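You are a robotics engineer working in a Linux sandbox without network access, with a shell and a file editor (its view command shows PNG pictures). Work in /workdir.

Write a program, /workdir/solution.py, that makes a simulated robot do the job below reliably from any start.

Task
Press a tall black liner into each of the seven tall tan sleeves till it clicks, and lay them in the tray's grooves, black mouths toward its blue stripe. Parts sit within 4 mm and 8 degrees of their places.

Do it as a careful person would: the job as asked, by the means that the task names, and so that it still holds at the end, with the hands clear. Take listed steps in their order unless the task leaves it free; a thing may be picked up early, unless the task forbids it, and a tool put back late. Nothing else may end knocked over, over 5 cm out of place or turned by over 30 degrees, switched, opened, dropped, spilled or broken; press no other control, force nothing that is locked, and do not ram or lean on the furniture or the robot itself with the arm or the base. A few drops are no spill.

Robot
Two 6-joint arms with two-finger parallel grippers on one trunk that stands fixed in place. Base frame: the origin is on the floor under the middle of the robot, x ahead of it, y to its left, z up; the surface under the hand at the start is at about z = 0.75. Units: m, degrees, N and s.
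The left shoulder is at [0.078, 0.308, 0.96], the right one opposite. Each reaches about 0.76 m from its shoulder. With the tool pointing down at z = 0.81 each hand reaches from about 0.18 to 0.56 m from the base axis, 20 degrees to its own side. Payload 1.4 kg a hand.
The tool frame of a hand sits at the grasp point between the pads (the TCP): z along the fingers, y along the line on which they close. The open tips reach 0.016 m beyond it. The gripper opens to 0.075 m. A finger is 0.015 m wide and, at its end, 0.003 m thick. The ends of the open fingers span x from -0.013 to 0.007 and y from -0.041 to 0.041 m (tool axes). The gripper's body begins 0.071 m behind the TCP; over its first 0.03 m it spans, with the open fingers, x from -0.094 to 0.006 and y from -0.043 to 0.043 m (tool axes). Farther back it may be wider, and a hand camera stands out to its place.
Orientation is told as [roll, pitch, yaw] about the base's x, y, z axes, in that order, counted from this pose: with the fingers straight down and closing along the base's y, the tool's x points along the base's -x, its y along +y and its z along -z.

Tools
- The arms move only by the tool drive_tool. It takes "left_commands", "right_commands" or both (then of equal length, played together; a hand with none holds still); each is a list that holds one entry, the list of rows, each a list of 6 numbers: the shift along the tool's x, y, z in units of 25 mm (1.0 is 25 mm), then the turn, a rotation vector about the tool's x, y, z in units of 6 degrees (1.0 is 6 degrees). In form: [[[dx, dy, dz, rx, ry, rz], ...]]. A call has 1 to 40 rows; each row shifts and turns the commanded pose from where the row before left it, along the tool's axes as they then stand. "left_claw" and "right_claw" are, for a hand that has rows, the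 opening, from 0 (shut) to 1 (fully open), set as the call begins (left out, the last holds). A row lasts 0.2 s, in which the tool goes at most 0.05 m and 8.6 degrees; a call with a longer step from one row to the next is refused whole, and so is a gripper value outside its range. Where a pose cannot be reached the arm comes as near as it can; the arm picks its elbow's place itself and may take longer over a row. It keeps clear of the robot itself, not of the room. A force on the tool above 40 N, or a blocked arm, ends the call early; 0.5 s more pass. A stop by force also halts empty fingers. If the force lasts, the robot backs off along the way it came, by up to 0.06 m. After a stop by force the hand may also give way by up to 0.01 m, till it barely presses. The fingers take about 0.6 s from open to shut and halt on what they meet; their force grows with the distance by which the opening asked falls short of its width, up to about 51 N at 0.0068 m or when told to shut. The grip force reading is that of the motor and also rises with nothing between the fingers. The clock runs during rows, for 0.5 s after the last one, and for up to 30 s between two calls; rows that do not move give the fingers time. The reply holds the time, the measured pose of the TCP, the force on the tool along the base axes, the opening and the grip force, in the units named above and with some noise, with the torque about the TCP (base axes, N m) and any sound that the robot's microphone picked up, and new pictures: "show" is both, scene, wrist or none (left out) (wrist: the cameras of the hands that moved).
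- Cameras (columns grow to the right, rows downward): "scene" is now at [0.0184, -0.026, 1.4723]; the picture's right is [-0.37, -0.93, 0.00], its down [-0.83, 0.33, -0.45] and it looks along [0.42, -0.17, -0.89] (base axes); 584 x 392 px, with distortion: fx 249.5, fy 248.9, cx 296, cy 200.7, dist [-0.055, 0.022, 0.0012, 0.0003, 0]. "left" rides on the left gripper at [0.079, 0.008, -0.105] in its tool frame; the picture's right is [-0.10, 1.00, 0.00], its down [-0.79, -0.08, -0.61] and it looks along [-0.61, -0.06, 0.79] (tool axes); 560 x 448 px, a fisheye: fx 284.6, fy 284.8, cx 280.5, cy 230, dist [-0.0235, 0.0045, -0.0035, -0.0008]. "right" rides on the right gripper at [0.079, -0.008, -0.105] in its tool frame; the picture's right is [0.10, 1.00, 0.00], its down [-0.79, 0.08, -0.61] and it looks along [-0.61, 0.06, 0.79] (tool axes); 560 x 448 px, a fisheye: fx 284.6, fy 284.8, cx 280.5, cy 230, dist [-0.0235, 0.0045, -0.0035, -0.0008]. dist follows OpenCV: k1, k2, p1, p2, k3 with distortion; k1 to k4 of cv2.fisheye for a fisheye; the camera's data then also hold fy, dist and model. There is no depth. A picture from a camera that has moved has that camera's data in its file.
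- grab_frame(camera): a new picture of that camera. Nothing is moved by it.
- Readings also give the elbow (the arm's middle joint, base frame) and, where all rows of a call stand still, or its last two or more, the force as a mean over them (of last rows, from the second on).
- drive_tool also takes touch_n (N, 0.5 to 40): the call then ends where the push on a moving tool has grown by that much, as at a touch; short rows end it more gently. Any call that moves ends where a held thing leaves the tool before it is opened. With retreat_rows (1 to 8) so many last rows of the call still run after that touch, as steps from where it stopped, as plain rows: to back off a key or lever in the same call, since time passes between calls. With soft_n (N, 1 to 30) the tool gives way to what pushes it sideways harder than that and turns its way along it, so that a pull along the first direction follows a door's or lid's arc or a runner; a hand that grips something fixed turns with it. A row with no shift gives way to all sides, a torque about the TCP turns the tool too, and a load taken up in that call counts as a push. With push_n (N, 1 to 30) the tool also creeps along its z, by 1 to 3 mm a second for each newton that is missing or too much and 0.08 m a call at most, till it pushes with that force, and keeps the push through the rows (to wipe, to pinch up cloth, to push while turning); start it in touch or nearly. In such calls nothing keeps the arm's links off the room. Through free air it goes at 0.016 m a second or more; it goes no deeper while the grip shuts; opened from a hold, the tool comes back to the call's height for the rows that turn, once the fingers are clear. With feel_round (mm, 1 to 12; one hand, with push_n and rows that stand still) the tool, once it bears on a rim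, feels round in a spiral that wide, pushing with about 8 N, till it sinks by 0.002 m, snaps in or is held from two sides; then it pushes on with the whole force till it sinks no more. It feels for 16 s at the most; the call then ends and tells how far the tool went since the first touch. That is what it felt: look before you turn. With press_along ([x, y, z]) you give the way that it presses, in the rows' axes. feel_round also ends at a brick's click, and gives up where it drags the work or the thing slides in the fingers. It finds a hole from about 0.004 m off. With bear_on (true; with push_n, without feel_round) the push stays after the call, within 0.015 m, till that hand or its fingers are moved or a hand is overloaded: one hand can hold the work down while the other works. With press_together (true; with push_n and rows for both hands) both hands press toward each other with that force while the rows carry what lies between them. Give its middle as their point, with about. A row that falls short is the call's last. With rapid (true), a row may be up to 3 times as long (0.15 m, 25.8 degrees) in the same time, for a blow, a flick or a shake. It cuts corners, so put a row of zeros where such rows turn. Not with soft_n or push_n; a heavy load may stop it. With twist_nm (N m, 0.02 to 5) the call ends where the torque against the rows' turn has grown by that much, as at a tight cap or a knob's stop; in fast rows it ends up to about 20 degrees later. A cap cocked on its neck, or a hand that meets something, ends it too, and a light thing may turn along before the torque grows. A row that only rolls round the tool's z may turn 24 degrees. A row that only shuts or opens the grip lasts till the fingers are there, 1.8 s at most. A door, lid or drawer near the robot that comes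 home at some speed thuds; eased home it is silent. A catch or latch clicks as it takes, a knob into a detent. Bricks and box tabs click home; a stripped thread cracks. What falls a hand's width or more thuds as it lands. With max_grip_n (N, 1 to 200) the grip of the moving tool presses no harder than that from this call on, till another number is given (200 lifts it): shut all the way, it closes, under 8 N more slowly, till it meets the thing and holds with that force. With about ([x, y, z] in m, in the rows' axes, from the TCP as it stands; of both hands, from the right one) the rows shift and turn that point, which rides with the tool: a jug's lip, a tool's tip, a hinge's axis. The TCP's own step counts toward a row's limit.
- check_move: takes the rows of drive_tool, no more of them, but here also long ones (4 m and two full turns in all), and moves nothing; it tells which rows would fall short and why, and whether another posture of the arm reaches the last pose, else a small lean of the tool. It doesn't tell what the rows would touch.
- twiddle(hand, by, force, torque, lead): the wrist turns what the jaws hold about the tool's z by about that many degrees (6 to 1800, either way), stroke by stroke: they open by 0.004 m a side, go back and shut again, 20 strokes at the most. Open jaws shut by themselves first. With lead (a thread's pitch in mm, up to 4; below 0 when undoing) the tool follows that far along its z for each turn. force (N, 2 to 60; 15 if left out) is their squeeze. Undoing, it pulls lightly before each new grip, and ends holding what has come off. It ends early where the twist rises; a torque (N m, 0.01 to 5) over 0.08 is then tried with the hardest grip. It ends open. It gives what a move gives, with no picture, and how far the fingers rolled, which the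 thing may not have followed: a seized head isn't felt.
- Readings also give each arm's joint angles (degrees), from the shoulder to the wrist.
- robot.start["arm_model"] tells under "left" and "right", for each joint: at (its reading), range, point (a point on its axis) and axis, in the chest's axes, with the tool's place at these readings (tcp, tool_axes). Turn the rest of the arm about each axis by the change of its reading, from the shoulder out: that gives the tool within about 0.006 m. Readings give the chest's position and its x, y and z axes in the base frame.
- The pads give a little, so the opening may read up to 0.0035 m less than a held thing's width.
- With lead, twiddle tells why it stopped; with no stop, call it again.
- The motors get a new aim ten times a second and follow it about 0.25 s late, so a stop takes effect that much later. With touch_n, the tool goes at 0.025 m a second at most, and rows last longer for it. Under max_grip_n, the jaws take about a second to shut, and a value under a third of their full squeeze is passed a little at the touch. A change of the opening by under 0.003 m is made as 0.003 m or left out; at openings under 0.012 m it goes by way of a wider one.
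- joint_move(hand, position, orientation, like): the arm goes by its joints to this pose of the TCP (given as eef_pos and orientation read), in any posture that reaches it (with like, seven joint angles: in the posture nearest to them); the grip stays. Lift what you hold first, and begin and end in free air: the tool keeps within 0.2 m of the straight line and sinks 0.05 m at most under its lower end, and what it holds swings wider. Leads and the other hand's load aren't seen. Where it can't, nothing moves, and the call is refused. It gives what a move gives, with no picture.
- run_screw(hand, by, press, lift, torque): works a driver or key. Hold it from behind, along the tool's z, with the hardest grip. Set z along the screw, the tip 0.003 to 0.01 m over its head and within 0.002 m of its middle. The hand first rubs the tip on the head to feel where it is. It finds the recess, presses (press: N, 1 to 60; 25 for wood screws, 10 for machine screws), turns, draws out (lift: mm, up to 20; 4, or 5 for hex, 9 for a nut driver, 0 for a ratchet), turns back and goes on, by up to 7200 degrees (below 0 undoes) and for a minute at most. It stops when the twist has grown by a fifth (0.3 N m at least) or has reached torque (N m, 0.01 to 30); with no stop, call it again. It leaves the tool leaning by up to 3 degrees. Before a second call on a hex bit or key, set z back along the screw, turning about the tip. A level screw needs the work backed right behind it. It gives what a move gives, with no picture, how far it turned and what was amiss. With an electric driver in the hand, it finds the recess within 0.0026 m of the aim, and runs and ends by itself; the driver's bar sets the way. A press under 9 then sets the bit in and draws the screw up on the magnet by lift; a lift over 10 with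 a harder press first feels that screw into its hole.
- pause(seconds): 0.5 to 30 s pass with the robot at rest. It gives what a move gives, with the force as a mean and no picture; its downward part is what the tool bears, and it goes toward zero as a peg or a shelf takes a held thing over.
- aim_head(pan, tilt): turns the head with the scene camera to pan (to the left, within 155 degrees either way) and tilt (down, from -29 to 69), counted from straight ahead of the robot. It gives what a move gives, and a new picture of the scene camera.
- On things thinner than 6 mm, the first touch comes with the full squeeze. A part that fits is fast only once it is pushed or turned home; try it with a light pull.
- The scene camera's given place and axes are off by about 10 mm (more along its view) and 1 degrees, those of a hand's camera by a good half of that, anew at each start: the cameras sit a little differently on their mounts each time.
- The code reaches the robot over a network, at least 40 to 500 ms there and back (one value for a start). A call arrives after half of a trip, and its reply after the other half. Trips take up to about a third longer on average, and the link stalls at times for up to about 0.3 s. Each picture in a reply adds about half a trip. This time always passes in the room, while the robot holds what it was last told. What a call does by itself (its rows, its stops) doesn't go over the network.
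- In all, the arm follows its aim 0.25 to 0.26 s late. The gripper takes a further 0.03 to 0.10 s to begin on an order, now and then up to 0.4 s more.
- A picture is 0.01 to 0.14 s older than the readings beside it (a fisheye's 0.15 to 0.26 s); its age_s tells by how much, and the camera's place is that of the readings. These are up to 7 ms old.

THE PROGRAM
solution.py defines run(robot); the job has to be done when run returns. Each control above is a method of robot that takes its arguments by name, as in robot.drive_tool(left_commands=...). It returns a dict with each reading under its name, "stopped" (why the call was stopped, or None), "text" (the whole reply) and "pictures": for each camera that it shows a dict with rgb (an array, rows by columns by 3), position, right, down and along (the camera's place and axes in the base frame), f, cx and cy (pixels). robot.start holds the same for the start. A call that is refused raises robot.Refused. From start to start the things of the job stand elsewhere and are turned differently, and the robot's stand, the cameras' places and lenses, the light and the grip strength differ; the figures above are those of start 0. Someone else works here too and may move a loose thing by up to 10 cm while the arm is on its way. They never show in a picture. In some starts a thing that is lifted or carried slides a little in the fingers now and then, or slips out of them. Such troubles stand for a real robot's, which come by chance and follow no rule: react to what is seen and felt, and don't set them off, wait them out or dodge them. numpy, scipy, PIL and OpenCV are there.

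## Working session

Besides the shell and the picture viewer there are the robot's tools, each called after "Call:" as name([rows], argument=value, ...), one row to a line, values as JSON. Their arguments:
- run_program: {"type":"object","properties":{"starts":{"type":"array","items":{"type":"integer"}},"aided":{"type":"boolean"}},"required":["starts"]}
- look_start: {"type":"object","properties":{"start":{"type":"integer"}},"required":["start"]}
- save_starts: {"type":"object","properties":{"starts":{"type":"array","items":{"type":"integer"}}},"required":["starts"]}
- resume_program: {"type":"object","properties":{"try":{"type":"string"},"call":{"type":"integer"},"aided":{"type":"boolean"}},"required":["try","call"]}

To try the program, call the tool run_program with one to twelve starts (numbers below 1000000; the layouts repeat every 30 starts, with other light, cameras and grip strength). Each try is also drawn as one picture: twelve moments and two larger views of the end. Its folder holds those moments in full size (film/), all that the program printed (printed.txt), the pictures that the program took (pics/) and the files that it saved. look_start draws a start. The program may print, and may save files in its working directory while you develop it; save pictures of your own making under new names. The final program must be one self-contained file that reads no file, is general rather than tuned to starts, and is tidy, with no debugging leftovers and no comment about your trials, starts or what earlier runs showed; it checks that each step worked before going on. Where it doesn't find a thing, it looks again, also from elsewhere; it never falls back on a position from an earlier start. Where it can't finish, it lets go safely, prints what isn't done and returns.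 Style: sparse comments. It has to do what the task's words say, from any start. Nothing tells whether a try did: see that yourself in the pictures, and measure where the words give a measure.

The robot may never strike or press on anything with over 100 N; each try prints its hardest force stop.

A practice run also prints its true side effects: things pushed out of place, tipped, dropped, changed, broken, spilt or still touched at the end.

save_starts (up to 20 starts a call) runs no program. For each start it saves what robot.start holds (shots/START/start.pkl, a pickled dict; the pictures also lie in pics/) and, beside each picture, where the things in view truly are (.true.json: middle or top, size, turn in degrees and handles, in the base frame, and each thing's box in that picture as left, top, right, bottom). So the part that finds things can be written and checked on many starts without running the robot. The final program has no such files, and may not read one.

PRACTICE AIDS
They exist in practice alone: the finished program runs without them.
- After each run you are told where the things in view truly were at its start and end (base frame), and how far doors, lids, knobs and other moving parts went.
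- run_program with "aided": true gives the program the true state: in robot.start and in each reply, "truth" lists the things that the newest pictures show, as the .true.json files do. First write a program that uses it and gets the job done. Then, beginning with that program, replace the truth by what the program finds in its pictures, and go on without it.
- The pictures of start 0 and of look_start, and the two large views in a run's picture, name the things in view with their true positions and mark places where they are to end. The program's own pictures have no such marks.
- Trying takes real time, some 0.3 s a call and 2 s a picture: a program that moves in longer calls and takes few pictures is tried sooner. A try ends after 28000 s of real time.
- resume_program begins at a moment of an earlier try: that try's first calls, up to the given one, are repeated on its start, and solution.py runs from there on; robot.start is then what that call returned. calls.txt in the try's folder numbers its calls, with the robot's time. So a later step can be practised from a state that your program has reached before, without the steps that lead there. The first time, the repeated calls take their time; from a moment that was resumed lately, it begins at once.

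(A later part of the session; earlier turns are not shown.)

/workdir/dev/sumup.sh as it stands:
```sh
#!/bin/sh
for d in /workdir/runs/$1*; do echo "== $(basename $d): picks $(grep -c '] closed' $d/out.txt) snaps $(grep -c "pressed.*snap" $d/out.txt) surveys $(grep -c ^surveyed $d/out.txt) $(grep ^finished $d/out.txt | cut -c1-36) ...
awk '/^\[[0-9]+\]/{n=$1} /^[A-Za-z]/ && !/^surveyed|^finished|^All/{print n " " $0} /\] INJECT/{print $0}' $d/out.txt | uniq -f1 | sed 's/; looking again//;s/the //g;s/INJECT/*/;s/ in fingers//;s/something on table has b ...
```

Call:
run_program(starts=[9002,9005,9008,9021,9026], aided=true)

```text
start 9002: the program ran to its end; ended at 1893 s after 787 calls; force stops 0; side effects: none; picture: runs/054_start9002/film.png
truly, at the start (base frame, m): striped grooved tray middle [0.264, 0.067, 0.756], turned -95.0 degrees; tall tan sleeve middle [0.501, 0.286, 0.783], turned -90.0 degrees; tall tan sleeve middle [0.504, 0.232, 0.783], turned -90.0 degrees; tall tan sleeve middle [0.5, 0.178, 0.783], turned -90.0 degrees; tall tan sleeve middle [0.503, 0.124, 0.783], turned -90.0 degrees; tall tan sleeve middle [0.425, 0.125, 0.783], turned -90.0 degrees; tall tan sleeve middle [0.429, 0.268, 0.766], turned -81.0 degrees; tall tan sleeve middle [0.429, 0.204, 0.766], turned -96.0 degrees; tall black liner middle [0.376, -0.273, 0.761], turned -91.0 degrees; tall black liner middle [0.509, -0.02, 0.761], turned 120.0 degrees; tall black liner middle [0.317, -0.142, 0.761], turned 21.0 degrees; tall black liner middle [0.529, -0.145, 0.761], turned 85.0 degrees; tall black liner middle [0.305, -0.323, 0.761], turned -144.0 degrees; tall black liner middle [0.221, -0.286, 0.761], turned 133.0 degrees; tall black liner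 middle [0.244, -0.212, 0.761], turned 83.0 degrees; liner rack middle [0.44, -0.175, 0.758], turned -90.0 degrees
truly, at the end (base frame, m): striped grooved tray middle [0.262, 0.062, 0.756], turned -95.0 degrees; tall tan sleeve middle [0.267, 0.106, 0.766], turned 85.0 degrees; tall tan sleeve middle [0.257, 0.018, 0.766], turned -95.0 degrees; tall tan sleeve middle [0.254, -0.025, 0.766], turned 85.0 degrees; tall tan sleeve middle [0.263, 0.062, 0.766], turned 85.0 degrees; tall tan sleeve middle [0.251, -0.069, 0.766], turned 85.0 degrees; tall tan sleeve middle [0.272, 0.15, 0.766], turned 83.0 degrees; tall tan sleeve middle [0.276, 0.193, 0.766], turned -91.0 degrees; tall black liner middle [0.268, 0.15, 0.766], turned 85.0 degrees; tall black liner middle [0.258, 0.062, 0.766], turned 85.0 degrees; tall black liner middle [0.25, -0.025, 0.766], turned -95.0 degrees; tall black liner middle [0.246, -0.068, 0.766], turned 85.0 degrees; tall black liner middle [0.262, 0.106, 0.766], turned -95.0 degrees; tall black liner middle [0.271, 0.194, 0.766], turned -95.0 degrees; green hose plug middle [0.235, -0.424, 0.756], turned -178.0 degrees; black hose plug middle [0.338, -0.424, 0.756], turned -178.0 degrees

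start 9005: the program ran to its end; ended at 1946 s after 780 calls; force stops 0; side effects: none; picture: runs/054_start9005/film.png
truly, at the start (base frame, m): striped grooved tray middle [0.276, 0.02, 0.756], turned -89.0 degrees; tall tan sleeve middle [0.546, 0.293, 0.783], turned -92.0 degrees; tall tan sleeve middle [0.547, 0.239, 0.783], turned -92.0 degrees; tall tan sleeve middle [0.541, 0.186, 0.783], turned -92.0 degrees; tall tan sleeve middle [0.542, 0.132, 0.783], turned -92.0 degrees; tall tan sleeve middle [0.464, 0.135, 0.783], turned -92.0 degrees; tall tan sleeve middle [0.474, 0.279, 0.766], turned -83.0 degrees; tall tan sleeve middle [0.471, 0.214, 0.766], turned -98.0 degrees; tall black liner middle [0.403, -0.044, 0.761], turned 6.0 degrees; tall black liner middle [0.556, -0.085, 0.761], turned 69.0 degrees; tall black liner middle [0.513, 0.035, 0.761], turned -161.0 degrees; tall black liner middle [0.441, -0.317, 0.76], turned 80.0 degrees; tall black liner middle [0.401, -0.326, 0.76], turned -128.0 degrees; tall black liner middle [0.312, -0.247, 0.761], turned -18.0 degrees; tall black liner middle [0.491, -0.04, 0.761], turned 15.0 degrees; liner rack middle [0.44, -0.175, 0.758], turned -90.0 degrees
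truly, at the end (base frame, m): striped grooved tray middle [0.276, 0.024, 0.756], turned -89.0 degrees; tall tan sleeve middle [0.275, 0.068, 0.766], turned 91.0 degrees; tall tan sleeve middle [0.274, 0.112, 0.766], turned -89.0 degrees; tall tan sleeve middle [0.279, -0.108, 0.766], turned 91.0 degrees; tall tan sleeve middle [0.276, -0.02, 0.766], turned -89.0 degrees; tall tan sleeve middle [0.272, 0.156, 0.766], turned 91.0 degrees; tall tan sleeve middle [0.275, 0.024, 0.766], turned -89.0 degrees; tall tan sleeve middle [0.279, -0.064, 0.766], turned -89.0 degrees; tall black liner middle [0.27, 0.111, 0.766], turned 91.0 degrees; tall black liner middle [0.267, 0.156, 0.766], turned 91.0 degrees; tall black liner middle [0.274, -0.064, 0.766], turned 91.0 degrees; tall black liner middle [0.27, 0.024, 0.766], turned 91.0 degrees; tall black liner middle [0.272, -0.02, 0.766], turned 91.0 degrees; tall black liner middle [0.274, -0.108, 0.766], turned -89.0 degrees; tall black liner middle [0.271, 0.068, 0.766], turned 91.0 degrees; green hose plug middle [0.235, -0.424, 0.756], turned -178.0 degrees

start 9008: the program ran to its end; ended at 1725 s after 740 calls; force stops 0; side effects: none; picture: runs/054_start9008/film.png
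truly, at the start (base frame, m): striped grooved tray middle [0.249, -0.072, 0.756], turned -86.0 degrees; tall tan sleeve middle [0.499, 0.232, 0.783], turned -85.0 degrees; tall tan sleeve middle [0.507, 0.178, 0.783], turned -85.0 degrees; tall tan sleeve middle [0.508, 0.124, 0.783], turned -85.0 degrees; tall tan sleeve middle [0.516, 0.071, 0.783], turned -85.0 degrees; tall tan sleeve middle [0.438, 0.065, 0.783], turned -85.0 degrees; tall tan sleeve middle [0.43, 0.208, 0.766], turned -76.0 degrees; tall tan sleeve middle [0.435, 0.144, 0.766], turned -91.0 degrees; tall black liner middle [0.37, -0.068, 0.76], turned 100.0 degrees; tall black liner middle [0.535, -0.097, 0.761], turned -151.0 degrees; tall black liner middle [0.498, -0.027, 0.761], turned 72.0 degrees; tall black liner middle [0.318, -0.399, 0.761], turned -104.0 degrees; tall black liner middle [0.281, -0.324, 0.761], turned -85.0 degrees; tall black liner middle [0.53, -0.298, 0.761], turned 61.0 degrees; tall black liner middle [0.345, -0.145, 0.761], turned -101.0 degrees; liner rack middle [0.44, -0.225, 0.758], turned -90.0 degrees
truly, at the end (base frame, m): striped grooved tray middle [0.248, -0.074, 0.756], turned -86.0 degrees; tall tan sleeve middle [0.239, 0.057, 0.766], turned -86.0 degrees; tall tan sleeve middle [0.242, 0.013, 0.766], turned -86.0 degrees; tall tan sleeve middle [0.252, -0.118, 0.766], turned -86.0 degrees; tall tan sleeve middle [0.248, -0.074, 0.766], turned 94.0 degrees; tall tan sleeve middle [0.258, -0.206, 0.766], turned -86.0 degrees; tall tan sleeve middle [0.257, -0.161, 0.766], turned -86.0 degrees; tall tan sleeve middle [0.244, -0.031, 0.766], turned -86.0 degrees; tall black liner middle [0.237, 0.013, 0.766], turned 94.0 degrees; tall black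 liner middle [0.252, -0.162, 0.766], turned 94.0 degrees; tall black liner middle [0.244, -0.075, 0.766], turned -86.0 degrees; tall black liner middle [0.254, -0.207, 0.766], turned 94.0 degrees; tall black liner middle [0.234, 0.057, 0.766], turned 94.0 degrees; tall black liner middle [0.248, -0.119, 0.766], turned 94.0 degrees; tall black liner middle [0.24, -0.031, 0.766], turned -86.0 degrees; green hose plug middle [0.235, -0.474, 0.756], turned -178.0 degrees

start 9021: the program ran to its end; ended at 2396 s after 945 calls; force stops 0; side effects: none; picture: runs/054_start9021/film.png
truly, at the start (base frame, m): striped grooved tray middle [0.326, 0.103, 0.756], turned -87.0 degrees; tall tan sleeve middle [0.557, 0.271, 0.783], turned -95.0 degrees; tall tan sleeve middle [0.546, 0.163, 0.783], turned -95.0 degrees; tall tan sleeve middle [0.544, 0.109, 0.783], turned -95.0 degrees; tall tan sleeve middle [0.466, 0.118, 0.783], turned -95.0 degrees; tall tan sleeve middle [0.484, 0.26, 0.766], turned -86.0 degrees; tall tan sleeve middle [0.478, 0.196, 0.766], turned -101.0 degrees; tall black liner middle [0.615, -0.232, 0.761], turned -127.0 degrees; tall black liner middle [0.335, -0.353, 0.761], turned 71.0 degrees; tall black liner middle [0.387, -0.132, 0.761], turned -170.0 degrees; tall black liner middle [0.598, -0.156, 0.761], turned -131.0 degrees; tall black liner middle [0.267, -0.217, 0.761], turned -149.0 degrees; tall black liner middle [0.57, -0.014, 0.761], turned 122.0 degrees; tall black liner middle [0.562, -0.251, 0.761], turned -99.0 degrees; liner rack middle [0.49, -0.175, 0.758], turned -90.0 degrees; silver punch plate middle [0.47, 0.722, 0.772], turned -90.0 degrees
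truly, at the end (base frame, m): striped grooved tray middle [0.325, 0.104, 0.756], turned -87.0 degrees; tall tan sleeve middle [0.333, -0.029, 0.766], turned -87.0 degrees; tall tan sleeve middle [0.33, 0.016, 0.766], turned -87.0 degrees; tall tan sleeve middle [0.325, 0.103, 0.766], turned -87.0 degrees; tall tan sleeve middle [0.328, 0.06, 0.766], turned 93.0 degrees; tall black liner middle [0.326, 0.016, 0.766], turned 93.0 degrees; tall black liner middle [0.328, -0.029, 0.766], turned 93.0 degrees; tall black liner middle [0.32, 0.103, 0.766], turned -87.0 degrees; tall black liner middle [0.323, 0.06, 0.766], turned 93.0 degrees; green hose plug middle [0.285, -0.424, 0.756], turned -178.0 degrees; black hose plug middle [0.388, -0.424, 0.756], turned -178.0 degrees; yellow hose plug middle [0.478, -0.459, 0.756], turned -178.0 degrees; blue hose plug middle [0.432, -0.579, 0.756], turned -178.0 degrees; liner rack middle [0.49, -0.175, 0.758], turned -90.0 degrees; grey sleeve tray middle [0.504, 0.194, 0.758], turned -95.0 degrees

start 9026: the program ran to its end; ended at 2209 s after 852 calls; force stops 0; side effects: none; picture: runs/054_start9026/film.png
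truly, at the start (base frame, m): striped grooved tray middle [0.314, -0.138, 0.756], turned -90.0 degrees; tall tan sleeve middle [0.536, 0.141, 0.783], turned -91.0 degrees; tall tan sleeve middle [0.538, 0.087, 0.783], turned -91.0 degrees; tall tan sleeve middle [0.533, 0.033, 0.783], turned -91.0 degrees; tall tan sleeve middle [0.535, -0.021, 0.783], turned -91.0 degrees; tall tan sleeve middle [0.457, -0.018, 0.783], turned -91.0 degrees; tall tan sleeve middle [0.464, 0.125, 0.766], turned -82.0 degrees; tall tan sleeve middle [0.463, 0.061, 0.766], turned -97.0 degrees; tall black liner middle [0.326, -0.386, 0.761], turned -170.0 degrees; tall black liner middle [0.6, -0.142, 0.761], turned -153.0 degrees; tall black liner middle [0.388, -0.378, 0.761], turned 65.0 degrees; tall black liner middle [0.605, -0.279, 0.761], turned 43.0 degrees; tall black liner middle [0.413, -0.299, 0.76], turned 162.0 degrees; tall black liner middle [0.512, -0.453, 0.76], turned -84.0 degrees; tall black liner middle [0.631, -0.381, 0.761], turned 71.0 degrees; liner rack middle [0.49, -0.325, 0.758], turned -90.0 degrees
truly, at the end (base frame, m): striped grooved tray middle [0.313, -0.137, 0.756], turned -90.0 degrees; tall tan sleeve middle [0.313, -0.225, 0.766], turned 90.0 degrees; tall tan sleeve middle [0.314, -0.137, 0.766], turned -90.0 degrees; tall tan sleeve middle [0.314, -0.269, 0.766], turned 90.0 degrees; tall tan sleeve middle [0.315, -0.049, 0.766], turned 90.0 degrees; tall tan sleeve middle [0.314, -0.005, 0.766], turned -90.0 degrees; tall tan sleeve middle [0.313, -0.094, 0.766], turned 90.0 degrees; tall tan sleeve middle [0.314, -0.181, 0.766], turned -90.0 degrees; tall black liner middle [0.31, -0.269, 0.766], turned 90.0 degrees; tall black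 liner middle [0.308, -0.094, 0.766], turned 90.0 degrees; tall black liner middle [0.31, -0.049, 0.766], turned 90.0 degrees; tall black liner middle [0.31, -0.005, 0.766], turned 90.0 degrees; tall black liner middle [0.309, -0.181, 0.766], turned 90.0 degrees; tall black liner middle [0.309, -0.137, 0.766], turned 90.0 degrees; tall black liner middle [0.309, -0.225, 0.766], turned -90.0 degrees; green hose plug middle [0.285, -0.574, 0.756], turned -178.0 degrees
```

```bash
cd /workdir && sh dev/sumup.sh 054 | sed 's/\[[0-9]*\] //g' | cut -c1-700; cd dev; cat ends.py | head -20; OMP_NUM_THREADS=1 python ends.py 054
```

```text
== 054_start9002: picks 34 snaps 7 surveys 5 finished 7 calls 787 clock 1892.9 cp
* shift dish [17 16 5 ];a sleeve has been moved;* slide sleeve -3 -14;sleeve slid;* move sleeve [16 -1 0 ];* drop sleeve;sleeve slipped out of left hand;* move liner [-13 -22 0 ];liner ABSENT;* slide sleeve -6 14;sleeve slid;* move sleeve [-11 33 1 ];sleeve ABSENT;
== 054_start9005: picks 35 snaps 7 surveys 5 finished 7 calls 780 clock 1945.6 cp
* slide case 6 0;case slid;* slide case 9 -9;case slid;* slide liner -3 -3;* drop liner;liner slipped out of right hand;* slide liner 6 2;liner slid;case slid;* slide case 8 3;case slid;* shift dish [38 -64 -6 ];liner slid;a sleeve has been moved;sleeve ABSENT;* slide sleeve 5 -12;sleeve slid;* shift rack [-49 6 6 ];MOVED;
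== 054_start9008: picks 32 snaps 7 surveys 4 finished 7 calls 740 clock 1725.3 cp
* slide case -6 -13;case slid;* slide case 4 3;* slide case 6 0;* shift rack [2 41 6 ];* move liner [-34 -20 -0 ];MOVED;* shift rack [-95 9 -7 ];MOVED;* move liner [67 6 -0 ];liner ABSENT;* slide case -4 0;case slid;
== 054_start9021: picks 38 snaps 7 surveys 9 finished 7 calls 945 clock 2395.8 cp
* slide sleeve 8 -13;sleeve slid;* drop sleeve;* slide liner -9 0;liner slid;liner could not be set down flat;liner did not go in;* slide case 4 0;case slid;* slide case -9 -2;case slid;* shift dish [-1 16 0 ];a sleeve has been moved;* slide liner -6 0;right arm gave up its push;liner did not click;* slide sleeve 6 0;* slide liner -6 -5;liner slid;* move liner [-55 73 -0 ];liner ABSENT;* shift dish [-24 -6 -2 ];* move liner [35 2 -0 ];liner ABSENT;* move liner [-17 10 -0 ];* shift tray [63 -25 -1 ];MOVED;* drop liner;liner slipped out of left hand;
== 054_start9026: picks 36 snaps 7 surveys 7 finished 7 calls 852 clock 2208.9 cp
* slide liner -3 0;* drop case;case slipped out of left hand;* move case [54 34 0 ];case ABSENT;* move sleeve [3 88 -0 ];sleeve ABSENT;* slide liner 4 -5;liner slid;* drop case;case slipped out of right hand;* slide liner -6 -3;liner slid;* slide case 8 0;case slid;* drop case;case slipped out of right hand;
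import sys,glob,numpy as np,cv2
from PIL import Image, ImageDraw
ds=sorted(glob.glob(f'/workdir/runs/{sys.argv[1]}_*'))
im=Image.new('RGB',(4*420,((len(ds)+3)//4)*300))
for k,d in enumerate(ds):
    best=None
    for f in sorted(glob.glob(d+'/pics/*.png'))[-6:]:
        a=np.array(Image.open(f).convert('RGB')).astype(int)
        m=((a[...,0]>a[...,2]+60)&(a[...,0]>a[...,1]+30)).astype(np.uint8)
        n,lab,st,c=cv2.connectedComponentsWithStats(cv2.morphologyEx(m,cv2.MORPH_OPEN,np.ones((5,5),np.uint8)))
        big=[i for i in range(1,n) if st[i,4]>150 and c[i,1]<260]
        if len(big)>=5:
            big=sorted(big,key=lambda i:-st[i,4])[:7]; s=min(st[i,4] for i in big)*(len(big)==7 or 0.1)
            if best is None or s>best[0]: best=s,f,c[big]
    _,f,c=best; lo,hi=c.min(0)-45,c.max(0)+45; mid=(lo+hi)/2; w=max(hi[0]-lo[0],(hi[1]-lo[1])*1.4)
    s=Image.open(f).crop((int(mid[0]-w/2),int(mid[1]-w/2.8),int(mid[0]+w/2),int(mid[1]+w/2.8))).resize((420,300),Image.LANCZOS)
    ImageDraw.Draw(s).text((4,4),d[-4:],fill='red'); im.paste(s,(420*(k%4),300*(k//4)))
im.save('/workdir/view/a.png')
```

View /workdir/view/a.png

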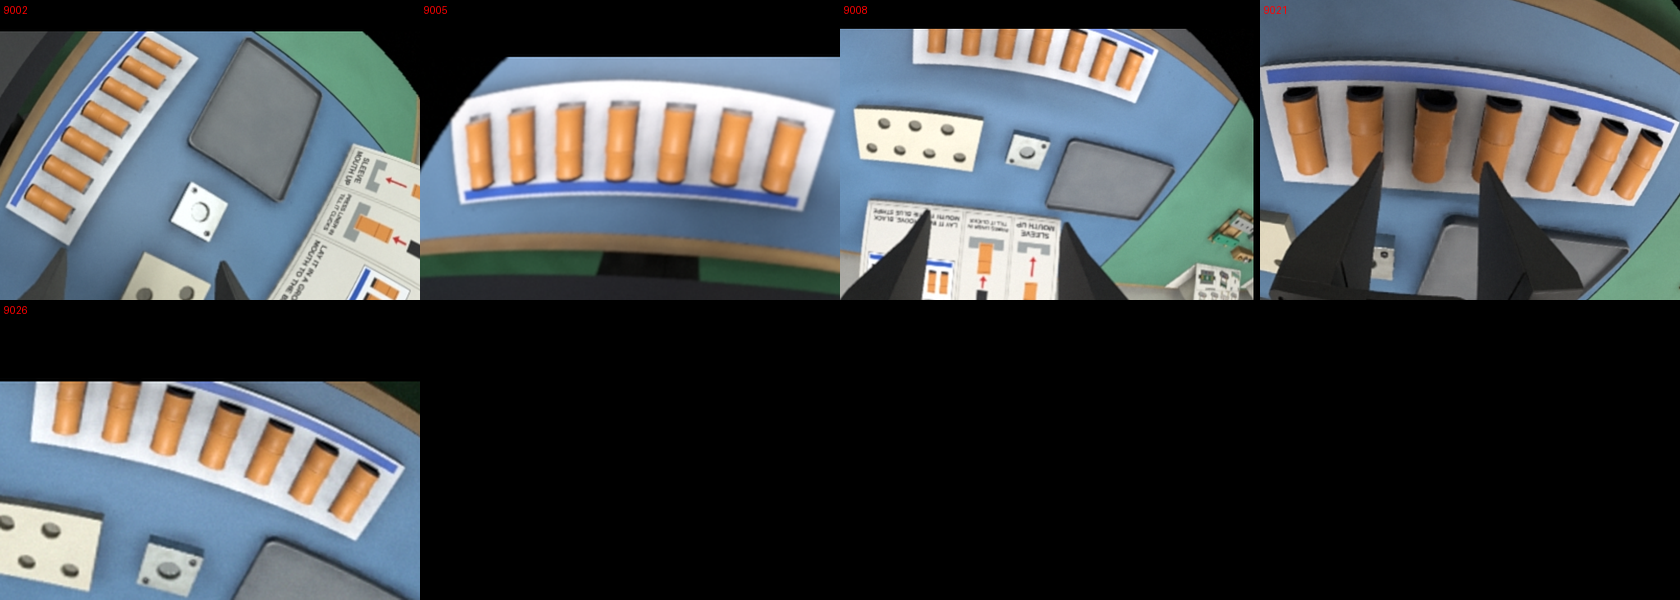

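```bash
cd /workdir && ls && ls src && cat src/m*.py > solution.py && python -m py_compile solution.py && wc -l solution.py && sed -n 1,330p solution.py
```

```text
__pycache__
dev
lay.py
mk.sh
pics
runs
shots
solution.py
src
src_v1
src_v2
src_v3
src_v4
src_v5
src_v6
start0
view
m0_geom.py
m1_view.py
m2_parts.py
m3_room.py
m4_arm.py
m5_look.py
m6_hand.py
m7_job.py
2012 solution.py
"""Presses a liner into each of seven sleeves and lays the cases in the grooved tray.

The arms' readings are off by degrees, so both arms are first calibrated with their hand cameras
against the tray, the rack and the nest. Poses are 4x4 matrices in a frame whose table top is at TABLE.
"""
import contextlib
import copy
import functools

import cv2
import numpy as np
from scipy.spatial.transform import Rotation

WANTED = 7
TABLE = 0.75
EX, EY, UP = np.eye(3)
DEG = np.pi / 180


class Trouble(Exception):
    """A step did not work, so the bench has to be looked over again."""


class Stopped(Trouble):
    """The robot has cut a move short."""


class Slid(Trouble):
    """The held part has shifted in the fingers, so its way has to be planned again."""


# ---------------------------------------------------------------- geometry

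def unit(v):
    v = np.asarray(v, float)
    return v / (np.linalg.norm(v, axis=-1, keepdims=True) + 1e-12)


def norm(v):
    return np.linalg.norm(v, axis=-1)


def dot(a, b):
    return np.sum(np.multiply(a, b), axis=-1)


def rot(v):
    v = np.asarray(v, float)
    return Rotation.from_rotvec(v.reshape(-1, 3)).as_matrix().reshape(v.shape[:-1] + (3, 3))


def rotvec(R):
    return Rotation.from_matrix(R.reshape(-1, 3, 3)).as_rotvec().reshape(R.shape[:-2] + (3,))


def about(axis, angle):
    return rot(np.asarray(angle, float)[..., None] * axis)


def pose(R=np.eye(3), p=np.zeros(3)):
    R, p = np.asarray(R, float), np.asarray(p, float)
    T = np.zeros(np.broadcast_shapes(R.shape[:-2], p.shape[:-1]) + (4, 4))
    T[..., :3, :3], T[..., :3, 3], T[..., 3, 3] = R, p, 1
    return T


def inverse(T):
    R = np.swapaxes(T[..., :3, :3], -1, -2)
    return pose(R, -turned(R, T[..., :3, 3]))


def turned(R, v):
    return np.einsum('...ij,...j->...i', R[..., :3, :3], v)


def carried(T, points):
    return points @ np.swapaxes(T[..., :3, :3], -1, -2) + T[..., None, :3, 3]


def shifted(T, d):
    return pose(T[..., :3, :3], T[..., :3, 3] + d)


def twist(x):
    return pose(rot(x[..., 3:6]), x[..., :3])


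def between(A, B, t):
    t = np.asarray(t, float)[..., None]
    return pose(A[:3, :3] @ rot(t * rotvec(A[:3, :3].T @ B[:3, :3])), A[:3, 3] + t * (B[:3, 3] - A[:3, 3]))


def heading(yaw):
    return np.stack([np.cos(yaw), np.sin(yaw), np.zeros_like(yaw)], -1)


def frame_of(axis, centre=np.zeros(3)):
    """A pose with z along the axis; unless that is steep, y is level and x points up."""
    y = unit(np.cross(axis, UP if abs(axis[2]) < 0.9 else EX))
    return pose(np.stack([np.cross(y, axis), y, axis], 1), centre)


def grid(*axes):
    return np.stack(np.meshgrid(*axes, indexing='ij'), -1).reshape(-1, len(axes))


# ---------------------------------------------------------------- arm kinematics

DOWNWARD = np.diag([-1.0, 1.0, -1.0])
FLANGE = np.array([[0.0, 0, 1], [0, 1, 0], [-1, 0, 0]])
HIP, UPPER_ARM, FOREARM, WRIST = 0.02, 0.264, np.array([0.245, 0, 0.06]), 0.0741
WRIST_TO_TCP = np.array([0.044, 0, 0.1663])
LOWEST = np.array([-145, -88, -88, -88, -88, -118]) * DEG
HIGHEST = np.array([145, 118, 85, 88, 88, 118]) * DEG


def chain(q):
    """Elbow, wrist pitch joint, wrist frame and tool pose in the shoulder's frame."""
    swing = about(UP, q[..., 0])
    R1, R2, R3 = (swing @ about(EY, np.sum(q[..., 1:k], -1)) for k in (2, 3, 4))
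    elbow = HIP * swing[..., 0] + UPPER_ARM * R1[..., 2]
    pitch = elbow + R2 @ FOREARM
    wrist = pose(R3, pitch + WRIST * R3[..., 0])
    R = R3 @ about(UP, q[..., 4]) @ about(EX, q[..., 5]) @ FLANGE
    return elbow, pitch, wrist, pose(R, wrist[..., :3, 3] + R @ WRIST_TO_TCP)


def forward(q):
    return chain(q)[3]


def backward(T, least_bend=0):
    """Joint angles with the elbow up and bent at least so much, and the reach that is left over."""
    w = T[..., :3, 3] - T[..., :3, :3] @ WRIST_TO_TCP
    swing = np.arctan2(w[..., 1], w[..., 0])
    M = about(UP, -swing) @ T[..., :3, :3] @ FLANGE.T
    pitch = np.arctan2(-M[..., 2, 0], M[..., 0, 0])
    pitch = np.where(pitch < -np.pi / 2, pitch + 2 * np.pi, pitch)
    r = np.hypot(w[..., 0], w[..., 1]) - HIP - WRIST * np.cos(pitch)
    z = w[..., 2] + WRIST * np.sin(pitch)
    span, fore = np.hypot(r, z), norm(FOREARM)
    bend = np.arccos(np.clip((span ** 2 - UPPER_ARM ** 2 - fore ** 2) / (2 * UPPER_ARM * fore), -1, np.cos(least_bend)))
    shoulder = np.arctan2(r, z) - np.arctan2(fore * np.sin(bend), UPPER_ARM + fore * np.cos(bend))
    elbow = bend - np.arctan2(FOREARM[0], FOREARM[2])
    q = [swing, shoulder, elbow, pitch - shoulder - elbow,
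         np.arcsin(np.clip(M[..., 1, 0], -1, 1)), np.arctan2(-M[..., 1, 2], M[..., 1, 1])]
    return np.stack(q, -1), UPPER_ARM + fore - span


def read_joints(reply, side):
    q = (np.delete(reply[side + '_joint angles'], 2) - np.array([0, 0, 90, 0, 90, 0])) * DEG
    return q * ([1, 1, 1, 1, -1, 1] if side == 'right' else [-1, 1, 1, 1, 1, -1])


def read_pose(reply, side):
    R = Rotation.from_euler('xyz', reply[side + '_orientation'], degrees=True).as_matrix()
    return pose(R @ DOWNWARD, reply[side + '_eef_pos'])


# ---------------------------------------------------------------- pictures and edge fits

FINGER_BACK = np.array([[6.9, 3.1, 14], [6.8, 4.3, 8], [6.8, 5.7, 0], [6.7, 7.5, -10], [6.9, 11.4, -20],
                        [6.9, 15.6, -30], [6.8, 20.0, -40], [7.1, 23.6, -50]]) / 1000
FINGER_SLOPE = np.array([[-10.1, 0.1, 10], [-19.2, 0.3, 0], [-28.9, 1.0, -10], [-37.6, 1.6, -20],
                         [-46.2, 2.1, -30]]) / 1000
FINGER_END = np.array([[7, 0, 16], [7, 3, 16], [-4, 0, 16], [-4, 3, 16]]) / 1000
FINGER_ROOT = np.array([[7, 25, -58], [7, 26, -68], [7, 3, -68], [-62, 3, -45], [-62, 25, -68]]) / 1000


def on_finger(points, opening, side):
    return (points + EY * opening / 2) * [1, side, 1]


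def finger_pieces(opening):
    pieces = (np.vstack([FINGER_END, FINGER_BACK[:4], FINGER_SLOPE[:3]]),
              np.vstack([FINGER_BACK[3:], FINGER_SLOPE[2:], FINGER_ROOT]))
    return [on_finger(piece, opening, side) for side in (-1, 1) for piece in pieces]


def finger_edges(opening):
    rows = []
    for side in (-1, 1):
        for line, outward in ((FINGER_BACK, side), (FINGER_SLOPE, -side)):
            line = on_finger(line, opening, side)
            rows += [(a + t * (b - a), unit(b - a), outward * EY) for a, b in zip(line, line[1:]) for t in (0.25, 0.75)]
        rows += 4 * [(on_finger(FINGER_END[:2].mean(0), opening, side), EY, np.array([0.6, 0, 0.8]))]
    return np.swapaxes(np.array(rows), 0, 1)


def sample(image, uv):
    flat = np.asarray(uv, np.float32).reshape(-1, 2)
    count = len(flat)
    flat = np.vstack([flat, np.zeros((-count % 1024 + 1024, 2), np.float32)]).reshape(-1, 1024, 2)
    values = cv2.remap(image, flat, None, cv2.INTER_LINEAR).reshape((-1,) + image.shape[2:])
    return values[:count].reshape(np.shape(uv)[:-1] + image.shape[2:])


def linearised(misfit, x, scale):
    """Robust normal equations of a function that takes a batch of parameter vectors."""
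    r = misfit(x + np.vstack([np.zeros(len(x)), 1e-6 * np.eye(len(x))]))
    J = (r[1:] - r[0]) / 1e-6
    weighted = J / (scale ** 2 + 2 * r[0] ** 2)
    return weighted @ J.T, weighted @ r[0]


def smoothed(picture):
    return cv2.GaussianBlur(picture['rgb'].astype(np.float32), (0, 0), 0.7)


def colour_balance(picture):
    """The gains that give the blue mat the same share of red in any light and camera."""
    red, green, blue = cv2.split(smoothed(picture))
    redness, lit = (red + 1) / (np.maximum(green, blue) + 1), np.maximum(green, blue) > 70
    mat = lit & (blue > green) & (redness < 1.2 * np.percentile(redness[lit], 20))
    return np.float32([np.clip(0.62 / np.median(np.append(redness[mat], 0.62)), 0.75, 1.25), 1, 1])


class View:
    """A hand camera's picture. T is the camera's pose and tool the hand's; the pixels in unmasked show
    neither arm, those in free show nothing that the arms hold either."""

    def __init__(self, arm, reply, in_the_way=(), loads=()):
        picture = reply['pictures'][arm.side]
        self.arm, self.opening = arm, reply[arm.side + '_opening']
        self.joints, self.rest = arm.readings(reply)
        self.slack = np.zeros(6)
        self.focal = np.array([picture['f'], picture['fy']])
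        self.middle = np.array([picture['cx'], picture['cy']])
        self.lens = np.r_[np.asarray(picture['dist'], float)[::-1], 1]
        self.rgb = smoothed(picture) * arm.balance
        self.red, green, blue = cv2.split(self.rgb)
        self.light = np.maximum(self.red, blue)
        self.warmth, self.dark = self.red - blue, -self.light
        self.marks, self.finger_marks, self.changed = {}, None, []
        self.in_the_way, self.loads = in_the_way, loads
        self.place()
        redness = (self.red + 1) / (np.maximum(green, blue) + 1)
        cast = np.median(np.append(redness[(self.free > 0) & (redness < 0.78)], 0.6)) / 0.6
        tint = np.maximum(np.maximum(green, blue) - self.red / cast, self.warmth) / (self.light + 12)
        shade = self.light / np.median(self.light[self.free > 0])
        self.black = np.clip(2.7 - 3.7 * shade, 0, 1) * np.clip(2.6 - 7 * tint, 0, 1)
        self.tan = np.clip(4 * self.warmth / (self.red + 20) - 0.6, 0, 1)
        self.either = np.maximum(self.black, self.tan)

    def place(self, margin=3):
        self.tool = self.arm.true_pose(self.joints + self.slack) @ self.rest
        self.T = self.tool @ self.arm.mount()
        self.lit = np.zeros(self.red.shape, np.uint8)
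        cv2.circle(self.lit, tuple(int(c) for c in self.middle), int(1.06 * self.focal[0]), 1, -1)
        self.lit[:2], self.lit[-2:], self.lit[:, :2], self.lit[:, -2:] = 0, 0, 0, 0
        hands, loads = np.zeros((2,) + self.lit.shape, np.uint8)
        for piece in [*finger_pieces(self.opening), grid([-0.07, 0.007], np.linspace(-0.05, 0.05, 7), [-0.066, -0.09])]:
            self.fill(hands, carried(self.tool, piece))
        hands[int(self.pixels(carried(self.tool, np.array([[0.007, 0, -0.075]])))[0, 1]):] = 1
        for mask, pieces in ((hands, self.in_the_way), (loads, self.loads)):
            for piece in pieces:
                if unit(piece.mean(0) - self.T[:3, 3]) @ self.T[:3, 2] > 0.2:
                    self.fill(mask, piece)
        disc = cv2.getStructuringElement(cv2.MORPH_ELLIPSE, (2 * margin + 1,) * 2)
        self.unmasked = (self.lit & (1 - cv2.dilate(hands, disc))).astype(np.float32)
        self.free = self.unmasked * (1 - cv2.dilate(loads, disc))

    def fill(self, mask, points, value=1):
        cv2.fillConvexPoly(mask, cv2.convexHull(np.round(self.pixels(points)).astype(np.int32)), value)

    def pixels(self, points, T=None):
        q = carried(inverse(self.T if T is None else T), np.asarray(points))
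        r = np.hypot(q[..., 0], q[..., 1]) + 1e-12
        angle = np.minimum(np.arctan2(r, q[..., 2]), 1.4)
        return self.middle + self.focal * q[..., :2] * (angle * np.polyval(self.lens, angle ** 2) / r)[..., None]

    def values(self, image, points):
        return sample(image, self.pixels(points))

    def sees(self, points):
        return self.values(self.free, points) > 0.99

    def across(self, points, tangents, outward):
        """The pixels of edge points and their unit normals, pointing out of the thing."""
        at = self.pixels(points)
        normal = unit(self.pixels(points + 1e-4 * tangents) - at)[..., ::-1] * [1, -1]
        return at, normal * np.where(dot(normal, self.pixels(points + 1e-4 * outward) - at) < 0, -1, 1)[..., None]

    def edges(self, image, at, normal, reach, least, mask=None, likeness=None):
        """Seeks along each normal where the image falls most, and with it the likeness if one is given.
        Gives: in view, found, and the pixel."""
        steps = np.arange(-reach - 1, reach + 1.01, 0.5)
        line = at[:, None] + normal[:, None] * steps[:, None]
        along = normal[:, None, ::-1] * [1, -1]
        profile = (sample(image, line - along) + sample(image, line) + sample(image, line + along)) / 3
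        free = sample(self.free if mask is None else mask, line) > 0.99
        fall, weight = profile[:, :-2] - profile[:, 2:], np.ones((len(at), len(steps) - 2))
        if likeness is not None:
            inner, outer = (sample(likeness, line[:, 1:-1] + d * normal[:, None]) for d in (-2.5, 2.5))
            weight = inner * (1 - 0.75 * outer)
        fall = fall * (free[:, :-2] & free[:, 2:])
        crest = fall >= 0.98 * cv2.dilate(fall, np.ones((1, 3), np.uint8))
        best = np.clip(np.argmax(fall * crest * weight * (1 - 0.4 * (steps[1:-1] / reach) ** 2), 1), 1, len(steps) - 4)
        rows = np.arange(len(at))
        a, b, c = (fall[rows, best + k] for k in (-1, 0, 1))
        offset = steps[best + 1] + np.clip(0.25 * (a - c) / np.minimum(a - 2 * b + c, -1e-6), -0.5, 0.5)
        seen = free[:, len(steps) // 2 - 2:len(steps) // 2 + 3].all(1)
        found = seen & (b * weight[rows, best] > least) & (b > 0.9 * np.maximum(a, c)) & (np.minimum(a, c) > 0)
        return seen, found, at + normal * offset[:, None]


# ---------------------------------------------------------------- the fixtures

def rectangle(x, y, half_x, half_y, sign=1):
    rows = []
    for side in (-1, 1):
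        rows += [((x + side * half_x, y + t, 0), sign * side * EX) for t in spaced(half_y)]
        rows += [((x + t, y + side * half_y, 0), sign * side * EY) for t in spaced(half_x)]
    return rows


def spaced(half, step=0.007):
    return np.linspace(0.003 - half, half - 0.003, max(2, int(2 * half / step)))


def hole(x, y, radius):
    return [((x + radius * d[0], y + radius * d[1], 0), -d) for d in heading(np.arange(8) * np.pi / 4)]


class Fixture:
    """A bright block on the table, known by the edges of its top. where is (x, y, yaw)."""

    def __init__(self, half, height, inner_edges, loose=True):
        self.half, self.top, self.loose = np.array(half), TABLE + height, loose
        outline = rectangle(0, 0, *half)
```

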